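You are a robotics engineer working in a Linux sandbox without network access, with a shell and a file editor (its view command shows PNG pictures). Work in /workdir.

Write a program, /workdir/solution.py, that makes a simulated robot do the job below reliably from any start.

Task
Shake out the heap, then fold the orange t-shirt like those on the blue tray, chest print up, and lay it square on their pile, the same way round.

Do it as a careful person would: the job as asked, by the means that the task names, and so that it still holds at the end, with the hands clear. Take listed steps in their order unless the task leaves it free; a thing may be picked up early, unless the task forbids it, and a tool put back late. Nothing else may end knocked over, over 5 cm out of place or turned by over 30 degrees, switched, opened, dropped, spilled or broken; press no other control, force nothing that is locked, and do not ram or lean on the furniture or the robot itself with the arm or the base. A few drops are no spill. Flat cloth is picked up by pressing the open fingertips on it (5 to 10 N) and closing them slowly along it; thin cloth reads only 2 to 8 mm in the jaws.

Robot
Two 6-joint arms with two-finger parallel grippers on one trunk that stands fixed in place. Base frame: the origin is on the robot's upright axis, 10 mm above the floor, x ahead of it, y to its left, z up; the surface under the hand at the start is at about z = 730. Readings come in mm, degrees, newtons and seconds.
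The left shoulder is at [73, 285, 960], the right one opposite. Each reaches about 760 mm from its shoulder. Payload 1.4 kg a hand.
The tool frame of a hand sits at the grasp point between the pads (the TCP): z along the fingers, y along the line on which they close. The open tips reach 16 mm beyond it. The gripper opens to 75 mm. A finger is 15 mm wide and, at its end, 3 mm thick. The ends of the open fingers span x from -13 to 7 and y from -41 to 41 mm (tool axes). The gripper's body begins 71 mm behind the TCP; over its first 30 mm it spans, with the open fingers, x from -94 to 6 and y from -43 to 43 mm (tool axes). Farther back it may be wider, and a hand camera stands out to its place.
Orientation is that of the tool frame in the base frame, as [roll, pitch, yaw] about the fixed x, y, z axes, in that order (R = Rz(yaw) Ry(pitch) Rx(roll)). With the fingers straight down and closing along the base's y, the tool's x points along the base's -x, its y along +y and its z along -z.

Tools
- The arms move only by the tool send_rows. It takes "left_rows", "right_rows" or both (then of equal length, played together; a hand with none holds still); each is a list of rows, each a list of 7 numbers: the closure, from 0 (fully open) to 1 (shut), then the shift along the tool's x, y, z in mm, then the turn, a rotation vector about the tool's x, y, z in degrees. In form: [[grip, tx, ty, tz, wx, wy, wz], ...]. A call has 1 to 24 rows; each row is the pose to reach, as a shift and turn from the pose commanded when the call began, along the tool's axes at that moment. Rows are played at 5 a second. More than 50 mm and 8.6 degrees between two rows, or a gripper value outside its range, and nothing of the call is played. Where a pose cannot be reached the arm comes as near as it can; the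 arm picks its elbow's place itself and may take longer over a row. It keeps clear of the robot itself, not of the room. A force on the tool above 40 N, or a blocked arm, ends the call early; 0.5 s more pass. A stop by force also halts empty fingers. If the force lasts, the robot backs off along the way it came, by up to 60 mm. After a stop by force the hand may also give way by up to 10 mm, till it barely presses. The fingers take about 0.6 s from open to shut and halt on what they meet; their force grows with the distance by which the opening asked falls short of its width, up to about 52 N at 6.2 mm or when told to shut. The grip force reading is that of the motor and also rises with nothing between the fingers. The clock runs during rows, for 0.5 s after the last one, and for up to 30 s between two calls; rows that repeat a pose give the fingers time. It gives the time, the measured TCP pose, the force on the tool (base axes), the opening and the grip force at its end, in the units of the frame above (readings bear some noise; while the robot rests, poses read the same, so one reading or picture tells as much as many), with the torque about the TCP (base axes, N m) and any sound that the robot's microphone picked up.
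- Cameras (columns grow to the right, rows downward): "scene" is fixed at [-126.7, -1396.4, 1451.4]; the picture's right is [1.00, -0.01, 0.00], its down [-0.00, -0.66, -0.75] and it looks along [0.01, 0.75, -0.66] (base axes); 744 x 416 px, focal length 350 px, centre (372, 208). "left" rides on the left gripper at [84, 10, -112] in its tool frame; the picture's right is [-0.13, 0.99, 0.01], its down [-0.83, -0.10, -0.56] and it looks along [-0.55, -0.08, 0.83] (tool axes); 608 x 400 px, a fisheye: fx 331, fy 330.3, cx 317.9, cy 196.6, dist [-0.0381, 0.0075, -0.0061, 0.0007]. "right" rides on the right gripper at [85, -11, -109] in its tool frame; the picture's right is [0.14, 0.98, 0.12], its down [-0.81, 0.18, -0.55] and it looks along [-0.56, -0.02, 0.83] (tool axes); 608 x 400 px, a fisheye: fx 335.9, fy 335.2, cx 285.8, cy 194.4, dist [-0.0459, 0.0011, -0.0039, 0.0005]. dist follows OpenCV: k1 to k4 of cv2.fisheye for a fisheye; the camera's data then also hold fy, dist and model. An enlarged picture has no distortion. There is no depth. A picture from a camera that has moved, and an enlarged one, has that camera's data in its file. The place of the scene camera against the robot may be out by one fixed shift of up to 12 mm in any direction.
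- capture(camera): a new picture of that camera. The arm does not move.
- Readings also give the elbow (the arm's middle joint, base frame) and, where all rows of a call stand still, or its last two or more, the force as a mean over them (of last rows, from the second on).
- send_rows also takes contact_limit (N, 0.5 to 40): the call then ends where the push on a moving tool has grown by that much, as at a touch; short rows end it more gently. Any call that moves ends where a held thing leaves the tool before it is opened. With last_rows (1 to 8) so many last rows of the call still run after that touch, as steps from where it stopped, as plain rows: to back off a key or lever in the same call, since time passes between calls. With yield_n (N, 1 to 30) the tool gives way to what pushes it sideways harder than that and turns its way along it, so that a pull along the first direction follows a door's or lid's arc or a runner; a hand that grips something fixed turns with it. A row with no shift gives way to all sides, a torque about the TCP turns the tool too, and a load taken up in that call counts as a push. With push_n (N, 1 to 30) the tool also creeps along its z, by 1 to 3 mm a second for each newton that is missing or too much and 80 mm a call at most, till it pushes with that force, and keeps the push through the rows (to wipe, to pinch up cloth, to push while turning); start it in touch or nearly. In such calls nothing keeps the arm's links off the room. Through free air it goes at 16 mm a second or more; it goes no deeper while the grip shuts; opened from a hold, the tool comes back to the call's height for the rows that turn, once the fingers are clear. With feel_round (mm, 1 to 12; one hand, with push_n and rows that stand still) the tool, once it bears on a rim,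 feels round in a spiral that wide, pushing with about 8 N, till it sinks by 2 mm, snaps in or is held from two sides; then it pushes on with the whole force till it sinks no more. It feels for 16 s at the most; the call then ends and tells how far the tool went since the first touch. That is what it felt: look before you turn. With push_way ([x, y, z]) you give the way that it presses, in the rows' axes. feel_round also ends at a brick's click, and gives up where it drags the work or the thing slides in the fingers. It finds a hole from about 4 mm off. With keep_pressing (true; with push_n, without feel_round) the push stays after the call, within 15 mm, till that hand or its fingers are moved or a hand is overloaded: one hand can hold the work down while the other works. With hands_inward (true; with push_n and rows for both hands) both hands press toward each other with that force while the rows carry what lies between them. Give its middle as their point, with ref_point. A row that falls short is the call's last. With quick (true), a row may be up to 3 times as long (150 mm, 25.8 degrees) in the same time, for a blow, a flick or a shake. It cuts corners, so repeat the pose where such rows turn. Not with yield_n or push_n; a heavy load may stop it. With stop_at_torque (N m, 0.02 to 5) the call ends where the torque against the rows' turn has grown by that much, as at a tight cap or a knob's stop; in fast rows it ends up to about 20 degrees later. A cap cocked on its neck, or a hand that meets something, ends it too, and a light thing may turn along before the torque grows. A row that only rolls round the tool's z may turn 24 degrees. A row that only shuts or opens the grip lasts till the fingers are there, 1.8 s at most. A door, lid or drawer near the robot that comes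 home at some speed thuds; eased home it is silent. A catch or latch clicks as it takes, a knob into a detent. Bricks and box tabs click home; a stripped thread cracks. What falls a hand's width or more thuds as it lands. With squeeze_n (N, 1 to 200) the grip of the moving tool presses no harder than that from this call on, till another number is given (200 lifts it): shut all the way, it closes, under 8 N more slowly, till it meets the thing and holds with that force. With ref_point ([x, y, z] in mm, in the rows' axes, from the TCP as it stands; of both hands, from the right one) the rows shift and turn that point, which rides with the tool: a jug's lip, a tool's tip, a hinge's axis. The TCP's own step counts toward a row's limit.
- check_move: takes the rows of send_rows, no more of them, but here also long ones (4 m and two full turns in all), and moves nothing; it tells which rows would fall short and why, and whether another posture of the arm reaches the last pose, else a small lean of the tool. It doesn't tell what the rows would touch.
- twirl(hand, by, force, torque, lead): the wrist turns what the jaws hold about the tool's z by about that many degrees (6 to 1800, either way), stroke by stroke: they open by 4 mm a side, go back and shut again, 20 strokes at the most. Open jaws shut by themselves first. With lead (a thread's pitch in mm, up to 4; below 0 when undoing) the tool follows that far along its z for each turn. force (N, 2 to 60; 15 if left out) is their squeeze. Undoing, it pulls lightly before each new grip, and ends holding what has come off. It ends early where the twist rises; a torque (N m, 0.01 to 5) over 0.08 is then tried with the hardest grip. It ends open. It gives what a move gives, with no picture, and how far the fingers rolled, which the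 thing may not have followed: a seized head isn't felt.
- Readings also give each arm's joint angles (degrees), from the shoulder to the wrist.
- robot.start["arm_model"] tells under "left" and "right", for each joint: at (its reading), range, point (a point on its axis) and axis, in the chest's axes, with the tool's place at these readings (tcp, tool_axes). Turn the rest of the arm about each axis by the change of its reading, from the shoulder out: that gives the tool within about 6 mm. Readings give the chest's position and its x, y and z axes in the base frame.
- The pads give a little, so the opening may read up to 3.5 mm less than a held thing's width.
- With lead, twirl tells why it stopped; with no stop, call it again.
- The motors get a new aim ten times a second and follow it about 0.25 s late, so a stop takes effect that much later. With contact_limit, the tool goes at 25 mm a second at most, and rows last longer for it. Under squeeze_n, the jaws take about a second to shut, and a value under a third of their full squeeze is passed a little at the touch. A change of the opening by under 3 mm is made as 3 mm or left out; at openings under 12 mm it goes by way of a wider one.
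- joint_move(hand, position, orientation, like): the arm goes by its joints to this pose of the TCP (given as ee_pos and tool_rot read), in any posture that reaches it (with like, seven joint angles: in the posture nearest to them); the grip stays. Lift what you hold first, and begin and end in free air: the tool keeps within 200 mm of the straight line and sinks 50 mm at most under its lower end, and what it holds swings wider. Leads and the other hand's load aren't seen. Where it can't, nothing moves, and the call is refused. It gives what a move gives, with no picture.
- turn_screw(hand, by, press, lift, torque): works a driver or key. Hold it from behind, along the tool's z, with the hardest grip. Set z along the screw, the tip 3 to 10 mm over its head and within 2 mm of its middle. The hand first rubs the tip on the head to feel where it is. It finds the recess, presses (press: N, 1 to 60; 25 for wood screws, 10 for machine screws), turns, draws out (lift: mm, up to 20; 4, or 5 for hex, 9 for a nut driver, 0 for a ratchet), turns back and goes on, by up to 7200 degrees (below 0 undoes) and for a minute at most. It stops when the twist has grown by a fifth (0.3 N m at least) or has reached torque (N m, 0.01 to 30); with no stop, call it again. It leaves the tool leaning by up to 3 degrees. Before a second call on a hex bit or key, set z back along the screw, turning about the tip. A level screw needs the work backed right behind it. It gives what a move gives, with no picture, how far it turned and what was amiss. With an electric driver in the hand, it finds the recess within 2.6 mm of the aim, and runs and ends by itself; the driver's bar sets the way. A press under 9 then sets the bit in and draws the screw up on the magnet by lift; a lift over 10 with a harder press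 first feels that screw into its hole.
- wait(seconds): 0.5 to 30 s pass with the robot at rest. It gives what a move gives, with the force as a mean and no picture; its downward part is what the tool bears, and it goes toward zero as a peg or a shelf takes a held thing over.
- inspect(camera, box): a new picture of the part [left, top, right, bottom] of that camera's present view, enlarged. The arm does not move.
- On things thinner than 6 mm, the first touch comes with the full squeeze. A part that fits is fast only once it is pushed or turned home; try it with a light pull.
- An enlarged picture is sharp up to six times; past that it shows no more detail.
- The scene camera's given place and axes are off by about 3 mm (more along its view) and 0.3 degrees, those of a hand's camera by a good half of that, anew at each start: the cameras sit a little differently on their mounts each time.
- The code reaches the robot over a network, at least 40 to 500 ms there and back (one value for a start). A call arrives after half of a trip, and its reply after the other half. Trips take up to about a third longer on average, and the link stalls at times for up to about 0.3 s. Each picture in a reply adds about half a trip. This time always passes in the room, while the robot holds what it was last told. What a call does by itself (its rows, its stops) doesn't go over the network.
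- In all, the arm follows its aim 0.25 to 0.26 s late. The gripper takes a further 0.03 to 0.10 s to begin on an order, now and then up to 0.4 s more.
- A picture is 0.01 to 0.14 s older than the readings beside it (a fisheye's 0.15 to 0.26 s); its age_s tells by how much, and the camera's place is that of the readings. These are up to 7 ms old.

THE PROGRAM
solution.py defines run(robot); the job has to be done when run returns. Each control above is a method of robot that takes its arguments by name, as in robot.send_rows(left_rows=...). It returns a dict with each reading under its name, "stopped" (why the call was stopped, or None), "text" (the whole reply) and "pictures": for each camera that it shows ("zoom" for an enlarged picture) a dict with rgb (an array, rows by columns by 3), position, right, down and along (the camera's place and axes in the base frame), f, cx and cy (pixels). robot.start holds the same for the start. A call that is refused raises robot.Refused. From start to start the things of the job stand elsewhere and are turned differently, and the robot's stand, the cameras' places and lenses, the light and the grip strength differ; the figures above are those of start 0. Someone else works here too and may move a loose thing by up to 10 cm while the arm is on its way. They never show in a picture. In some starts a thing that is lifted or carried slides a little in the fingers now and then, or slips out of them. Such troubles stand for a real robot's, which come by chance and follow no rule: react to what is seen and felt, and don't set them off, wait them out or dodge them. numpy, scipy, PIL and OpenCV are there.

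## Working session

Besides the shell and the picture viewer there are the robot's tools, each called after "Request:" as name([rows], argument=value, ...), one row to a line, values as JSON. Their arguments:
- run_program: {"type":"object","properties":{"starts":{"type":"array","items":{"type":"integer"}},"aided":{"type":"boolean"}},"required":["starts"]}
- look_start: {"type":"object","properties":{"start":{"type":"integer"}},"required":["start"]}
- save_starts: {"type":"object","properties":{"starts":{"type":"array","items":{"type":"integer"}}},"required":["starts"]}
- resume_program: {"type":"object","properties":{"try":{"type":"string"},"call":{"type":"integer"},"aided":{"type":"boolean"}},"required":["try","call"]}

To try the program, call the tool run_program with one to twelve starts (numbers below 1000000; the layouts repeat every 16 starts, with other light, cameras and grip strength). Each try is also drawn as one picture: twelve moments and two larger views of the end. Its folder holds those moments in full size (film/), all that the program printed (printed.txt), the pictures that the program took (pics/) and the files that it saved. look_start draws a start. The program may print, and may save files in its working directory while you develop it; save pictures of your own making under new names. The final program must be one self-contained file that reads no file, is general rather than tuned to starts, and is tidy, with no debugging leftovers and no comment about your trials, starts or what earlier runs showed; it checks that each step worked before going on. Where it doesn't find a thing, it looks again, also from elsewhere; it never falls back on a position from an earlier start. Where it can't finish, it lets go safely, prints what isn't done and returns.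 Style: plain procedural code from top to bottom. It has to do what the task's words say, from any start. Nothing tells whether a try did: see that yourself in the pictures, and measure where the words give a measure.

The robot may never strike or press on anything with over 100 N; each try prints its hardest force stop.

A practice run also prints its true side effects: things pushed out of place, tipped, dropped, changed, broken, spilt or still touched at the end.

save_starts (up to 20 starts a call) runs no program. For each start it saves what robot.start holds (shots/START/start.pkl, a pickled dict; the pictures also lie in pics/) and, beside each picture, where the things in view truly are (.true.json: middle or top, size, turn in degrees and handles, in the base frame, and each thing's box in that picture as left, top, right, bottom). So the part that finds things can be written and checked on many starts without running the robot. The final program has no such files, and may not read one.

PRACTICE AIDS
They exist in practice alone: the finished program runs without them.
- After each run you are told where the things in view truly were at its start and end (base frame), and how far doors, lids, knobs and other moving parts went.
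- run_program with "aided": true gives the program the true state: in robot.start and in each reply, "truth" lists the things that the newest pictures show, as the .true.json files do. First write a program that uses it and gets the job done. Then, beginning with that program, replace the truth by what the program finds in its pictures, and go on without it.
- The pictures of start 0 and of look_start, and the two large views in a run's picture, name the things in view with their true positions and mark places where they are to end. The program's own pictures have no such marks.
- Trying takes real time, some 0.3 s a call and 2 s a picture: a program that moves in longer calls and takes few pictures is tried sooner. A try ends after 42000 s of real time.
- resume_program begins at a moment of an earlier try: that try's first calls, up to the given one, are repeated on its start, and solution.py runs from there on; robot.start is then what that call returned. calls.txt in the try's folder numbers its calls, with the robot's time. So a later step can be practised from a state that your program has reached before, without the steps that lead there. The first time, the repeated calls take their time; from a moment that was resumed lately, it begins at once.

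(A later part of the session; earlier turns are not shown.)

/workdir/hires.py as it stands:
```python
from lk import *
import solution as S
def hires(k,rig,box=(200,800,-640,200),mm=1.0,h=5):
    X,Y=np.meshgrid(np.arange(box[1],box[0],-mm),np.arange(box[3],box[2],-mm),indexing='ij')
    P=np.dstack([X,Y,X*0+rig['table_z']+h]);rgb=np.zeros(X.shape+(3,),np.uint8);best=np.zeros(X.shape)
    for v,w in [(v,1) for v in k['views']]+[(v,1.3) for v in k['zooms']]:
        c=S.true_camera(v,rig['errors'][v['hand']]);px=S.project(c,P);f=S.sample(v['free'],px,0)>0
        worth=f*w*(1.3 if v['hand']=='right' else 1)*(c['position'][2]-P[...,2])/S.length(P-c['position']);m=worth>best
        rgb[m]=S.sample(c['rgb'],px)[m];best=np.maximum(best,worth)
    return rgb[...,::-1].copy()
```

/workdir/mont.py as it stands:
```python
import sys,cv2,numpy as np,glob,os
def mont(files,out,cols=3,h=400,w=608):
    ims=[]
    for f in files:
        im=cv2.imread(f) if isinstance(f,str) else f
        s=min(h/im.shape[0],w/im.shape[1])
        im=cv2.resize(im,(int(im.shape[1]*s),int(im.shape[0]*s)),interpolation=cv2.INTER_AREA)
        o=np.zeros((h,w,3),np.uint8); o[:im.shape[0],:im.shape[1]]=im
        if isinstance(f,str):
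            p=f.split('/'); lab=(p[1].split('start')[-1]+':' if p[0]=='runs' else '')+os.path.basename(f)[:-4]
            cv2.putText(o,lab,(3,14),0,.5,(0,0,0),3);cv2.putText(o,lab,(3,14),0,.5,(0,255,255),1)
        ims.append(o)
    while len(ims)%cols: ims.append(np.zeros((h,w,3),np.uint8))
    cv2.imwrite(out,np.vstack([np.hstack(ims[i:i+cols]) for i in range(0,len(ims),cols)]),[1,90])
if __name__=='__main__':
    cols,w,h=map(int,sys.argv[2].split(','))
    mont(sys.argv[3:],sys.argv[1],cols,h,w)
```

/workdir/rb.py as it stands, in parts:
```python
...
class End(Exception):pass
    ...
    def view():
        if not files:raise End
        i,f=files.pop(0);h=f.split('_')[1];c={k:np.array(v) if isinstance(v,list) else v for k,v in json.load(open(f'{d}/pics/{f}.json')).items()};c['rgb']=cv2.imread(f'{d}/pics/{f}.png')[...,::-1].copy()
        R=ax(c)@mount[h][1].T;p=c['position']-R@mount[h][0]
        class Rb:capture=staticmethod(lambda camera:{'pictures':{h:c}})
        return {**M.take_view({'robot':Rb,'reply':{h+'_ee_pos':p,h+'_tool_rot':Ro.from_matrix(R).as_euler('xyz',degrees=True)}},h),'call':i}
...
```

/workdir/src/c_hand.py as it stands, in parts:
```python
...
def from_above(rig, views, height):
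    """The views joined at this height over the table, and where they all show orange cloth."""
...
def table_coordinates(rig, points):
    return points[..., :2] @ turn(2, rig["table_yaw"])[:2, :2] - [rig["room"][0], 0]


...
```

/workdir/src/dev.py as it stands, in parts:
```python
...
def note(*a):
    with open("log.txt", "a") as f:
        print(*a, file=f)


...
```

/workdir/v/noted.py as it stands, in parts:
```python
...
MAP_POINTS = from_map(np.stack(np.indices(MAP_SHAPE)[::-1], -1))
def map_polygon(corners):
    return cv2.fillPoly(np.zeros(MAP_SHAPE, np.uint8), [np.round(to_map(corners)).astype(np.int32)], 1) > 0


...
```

```bash
cd /workdir && cp solution.py old/tidy_b.py && cat fin2.py rb.py
```

```text
"""fin2.py run_start:k,... cols: stack from the view over the tray, in the tray's frame"""
import sys
from hires import *
from mont import mont
ims=[]
for a in sys.argv[1].split(','):
  n,*ks=a.split(':');d='runs/'+n.replace('_','_start');rig=load(d+'/k00_rig.pkl')
  for i in ks:
    k=load(f'{d}/k{int(i):02d}_look.pkl');t=k['tray'];A,B=np.meshgrid(np.arange(195,-195,-1.),np.arange(210,-210,-1.))
    P=S.at_height(S.placed(t,np.c_[A.ravel(),B.ravel()]),rig['table_z']+50).reshape(A.shape+(3,))
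    C=[(v,S.true_camera(v,rig['errors'][v['hand']])) for v in k['views'] if v['hand']=='left']
    v,c=max(C,key=lambda vc:(S.sample(vc[0]['free'],S.project(vc[1],P),0)>0).mean()*1500-np.hypot(*(vc[1]['position'][:2]-t[:2])))
    im=S.sample(c['rgb'],S.project(c,P))[...,::-1].astype(np.float32);im=np.clip(im+2*(cv2.GaussianBlur(im,(0,0),1)-cv2.GaussianBlur(im,(0,0),8)).mean(-1,keepdims=True),0,255).astype(np.uint8).copy()
    cv2.putText(im,f'{n}:{i}',(3,14),0,.5,(0,255,255),1);ims.append(im)
mont(ims,'v/m.jpg',min(4,len(ims)),420,390)
"""rb.py RUN starts...: rebuilds looks and a log from the pictures of a tidy run"""
import sys,os,json,pickle,glob,numpy as np,cv2,importlib.util,traceback
from scipy.spatial.transform import Rotation as Ro
np.set_printoptions(precision=1,suppress=True,linewidth=200)
sp=importlib.util.spec_from_file_location('sol','/workdir/v/noted.py');M=importlib.util.module_from_spec(sp);sp.loader.exec_module(M)
def pack(o):
    if isinstance(o,dict):return {k:(("png",cv2.imencode(".png",v.astype(np.uint8),[16,1])[1],v.dtype) if k in("rgb","free") else pack(v)) for k,v in o.items() if k not in("robot","log","bare")}
    return [pack(v) for v in o] if isinstance(o,list) else o
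ax=lambda c:Ro.from_matrix(np.array([c['right'],c['down'],c['along']],float).T).as_matrix()
class End(Exception):pass
for n in sys.argv[2:]:
    d=f'runs/{sys.argv[1]}_start{n}';st=pickle.load(open(f'shots/{n}/start.pkl','rb'));mount={};log=open(d+'/log.txt','w');M.note=lambda*a:print(*a,file=log)
    for h in M.HANDS:p,R=M.read_pose(st,h);c=st['pictures'][h];mount[h]=(np.array(c['position'])-p)@R,R.T@ax(c)
    files=sorted((int(f.split('_')[0]),f[:-5]) for f in os.listdir(d+'/pics') if f.endswith('json') and f[:4]!='000_')
    def view():
        if not files:raise End
        i,f=files.pop(0);h=f.split('_')[1];c={k:np.array(v) if isinstance(v,list) else v for k,v in json.load(open(f'{d}/pics/{f}.json')).items()};c['rgb']=cv2.imread(f'{d}/pics/{f}.png')[...,::-1].copy()
        R=ax(c)@mount[h][1].T;p=c['position']-R@mount[h][0]
        class Rb:capture=staticmethod(lambda camera:{'pictures':{h:c}})
        return {**M.take_view({'robot':Rb,'reply':{h+'_ee_pos':p,h+'_tool_rot':Ro.from_matrix(R).as_euler('xyz',degrees=True)}},h),'call':i}
    rig={"misses":0,"repeats":0,"shakes":0,"tray_home":None,"bare":None,"bare_heights":[]}
    M.calibrate(rig,[view() for _ in range(20)]);pickle.dump(pack(rig),open(d+'/k00_rig.pkl','wb'));K=[0]
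    def look(rig):
        V=[view() for _ in range(8)];M.locate_tray(rig,V);K[0]+=1;pickle.dump(pack(dict(views=V,tray=rig['tray'],truth={},zooms=[],side=None)),open(f'{d}/k{K[0]:02d}_look.pkl','wb'))
        M.note('LOOK',K[0]);M.note('TRAY',rig['tray'],'calls',V[-1]['call'],'w0/0');return V
    def pinch(rig,p,*a,**k):M.note('PLAN',[f.name for f in traceback.extract_stack() if f.name not in('carry','pinch')][-1],p['path'][4].ravel(),p['angles'][4].ravel(),p['path'][-5].ravel(),p['angles'][-5].ravel())
    M.look=look;M.pinch=M.approach=pinch;M.set_down=M.follow=M.unload=lambda*a,**k:0;M.fingertips=lambda*a:np.zeros(3)
    M.shake_with_both_hands=lambda rig,spots,*a,**k:M.note('BOTH',np.array(spots).ravel())
    rig['reply']={h+'_grip_width':6 for h in M.HANDS};state='heap'
    try:
        for left in range(M.MOST_STEPS,0,-1):
            M.note('STATE',state)
            try:b,state=state,M.next_step(rig,state,left);rig.update(misses=0,repeats=rig['repeats']+1 if state==b else 0)
            except M.Trouble as t:M.note('TROUBLE',t);rig['misses']+=1
            if state in('done','askew'):break
        M.note('END',state)
        while rig['tray_home'] is not None:
            look(rig)
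            if files:M.push_tray(rig,lambda poses:M.tray_shift(poses,rig['tray_home']))
    except End:pass
    log.close()
```

```bash
cd /workdir && export OMP_NUM_THREADS=1 && cmp solution.py old/tidy_b.py && echo same && cat src/a_arm.py src/b_see.py src/c_hand.py src/d_find.py src/e_unfold.py src/f_fold.py src/g_main.py > v/noted.py && python - <<'E'
s=open('rb.py').read()
a="V=[view() for _ in range(8)];M.locate_tray"
b='''V=[view() for _ in range(8)];u=M.map_polygon(rig["table"])&~M.from_above(rig,V,M.PILE_HEIGHT)[0].any(-1)
        if (M.table_coordinates(rig,M.MAP_POINTS[u])[:,0]<620).sum()>100:V+=[{**view(),"only_for_gaps":True} for _ in range(2)]
        M.note('VIEWS',len(V));M.locate_tray'''
assert a in s;open('rb2.py','w').write(s.replace(a,b))
E
(timeout 400 python rb2.py 048 115 & timeout 400 python rb2.py 048 101 111; wait)
for n in 101 111 115; do d=runs/048_start$n; echo "== $n"; cat $d/printed.txt; grep VIEWS $d/log.txt | sort | uniq -c; grep -E "^(STATE|END)" $d/log.txt | awk '{printf "%s ", substr($2,1,4)}'; echo; grep -E "^(PILE|NEAT|SQUARE|JUDGE|TROUBLE)" $d/log.txt | cut -c1-80; grep TRAY $d/log.txt | sed -n '1p;$p'; grep LOOK $d/log.txt | tail -1; done
L(){ grep LOOK runs/048_start$1/log.txt | tail -1 | cut -d' ' -f2; }
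sed -i 's/min(4,len(ims))/min(3,len(ims))/' fin2.py; python fin2.py 048_101:1,048_111:1,048_115:1,048_101:$(L 101),048_111:$(L 111),048_115:$(L 115)
```

```text
same
== 101
The shirt is folded and lies on the pile.
     20 VIEWS 10
heap bunc bunc spre bunc spre bunc spre spre spre fold stri stri pack pack laid smoo done 
PILE [675.7 358.8 191.3   1. ] (np.float64(342.630846074313), np.float64(258.211
NEAT [ 521.1 -604.7   83.5    1. ] 667 250 1.02 [-132. -130. -125. -125. -124. -
NEAT [ 388.6 -642.4   81.8    1. ] 663 249 1.024 [-128. -126. -124. -124. -123. 
NEAT [ 405.6 -392.9   83.4    1. ] 332 256 1.042 [-129. -127. -123. -126. -129. 
NEAT [ 405.4 -393.1   83.3    1. ] 332 255 1.043 [-129. -127. -122. -126. -129. 
SQUARE [ 1.5  4.1  1.  10.1] [6.1 1.7] 3.4 865 828
JUDGE 20.103982781821223 16.08318622545698
SQUARE [ 2.7  4.4 -1.5  5.2] [8.  3.2] 1.9 901 828
JUDGE 1.8942520633103435 7.066777324619466
TRAY [515.2 321.9   9.6   1. ] calls 56 w0/0
TRAY [512.7 318.   12.6   1. ] calls 457 w0/0
LOOK 20
== 111
The shirt is folded and lies on the pile.
      6 VIEWS 10
     10 VIEWS 8
heap bunc spre spre bunc spre spre fold stri stri pack pack laid bunc smoo done 
PILE [630.6 307.  162.6   1. ] (np.float64(338.1268504698787), np.float64(262.44
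NEAT [ 604.4 -547.2   92.1    1. ] 668 266 1.023 [-138. -134. -133. -135. -132. 
NEAT [ 393.  -583.3   82.5    1. ] 665 266 1.021 [-138. -134. -133. -134. -132. 
NEAT [ 414.  -392.5   83.     1. ] 327 268 1.035 [-137. -133. -133. -134. -133. 
NEAT [ 413.7 -391.8   83.     1. ] 325 268 1.037 [-135. -133. -134. -134. -133. 
JUDGE 0.0 inf
SQUARE [ 7.9  2.8 -6.5  8. ] [-7.4 -1.8] -0.6 874 912
JUDGE -5.6613285942806195 10.7297036345891
SQUARE [ 6.6  3.6 -5.7  6.4] [-6.2 -3.2] -0.3 877 912
JUDGE -14.994507063739032 11.995605650991227
TRAY [473.2 353.3 -17.7   1. ] calls 49 w0/0
TRAY [480.4 353.6 -21.5   1. ] calls 340 w0/0
LOOK 16
== 115
The shirt is folded and lies on the pile.
     43 VIEWS 10
heap bunc bunc spre bunc bunc bunc spre bunc spre spre spre bunc spre bunc bunc spre bunc spre spre spre spre spre spre spre reve bunc bunc spre bunc spre spre spre fold stri stri pack pack laid smoo done 
PILE [640.5 416.2 192.8   1. ] (np.float64(344.0127621023923), np.float64(256.73
NEAT [ 670.3 -508.8   96.2    1. ] 670 264 1.016 [-135. -135. -135. -133. -134. 
NEAT [ 425.8 -559.8   86.2    1. ] 664 263 1.015 [-132. -131. -131. -130. -132. 
NEAT [ 421.7 -415.7   88.2    1. ] 342 270 1.003 [-134. -131. -132. -132. -139. 
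NEAT [ 422.  -415.9   88.3    1. ] 342 270 1.002 [-134. -131. -132. -133. -139. 
SQUARE [10.6 -4.1 -0.3 21. ] [ -5.9 -14.2] -1.3 930 984
JUDGE -8.841911325634296 27.33130045126295
SQUARE [15.4  4.3  1.4 16.1] [-8.3 -9.8] -1.1 1020 984
JUDGE -19.55978058516481 20.966576294939582
TRAY [479.7 375.4  11.2   1. ] calls 55 w0/0
TRAY [479.2 366.6  13.9   1. ] calls 925 w0/0
LOOK 43
```

View /workdir/v/m.jpg

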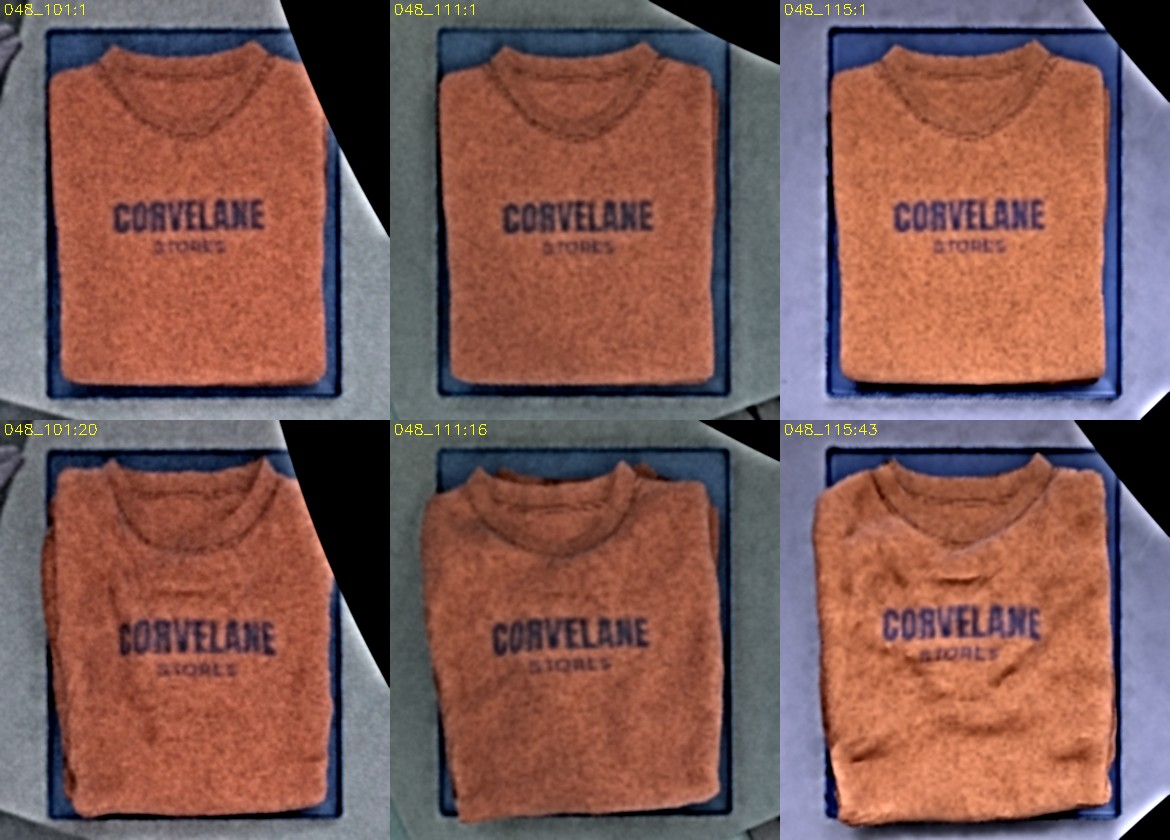

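View /workdir/runs/048_start115/film.png

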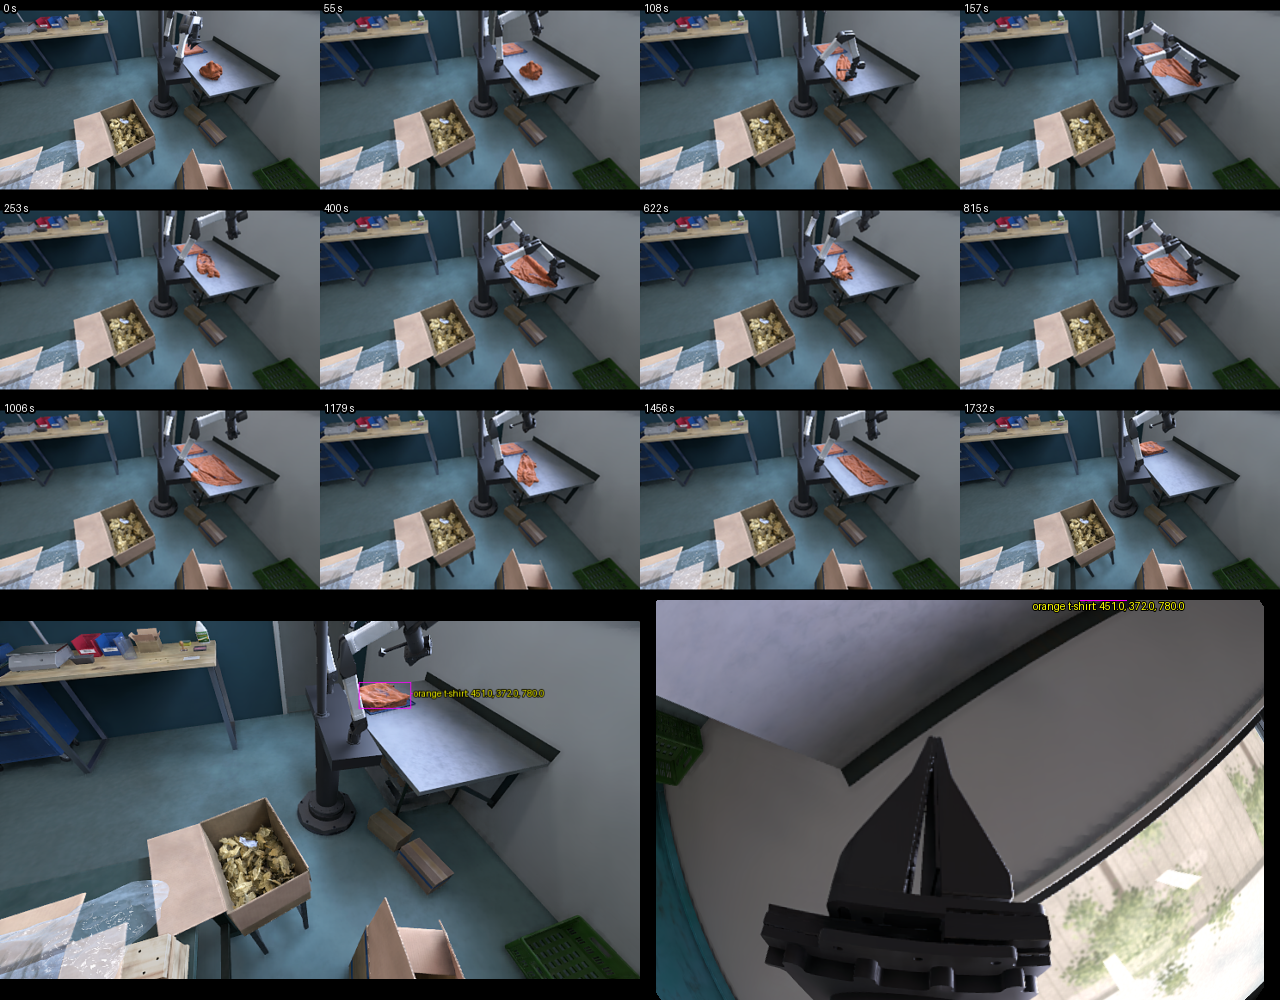

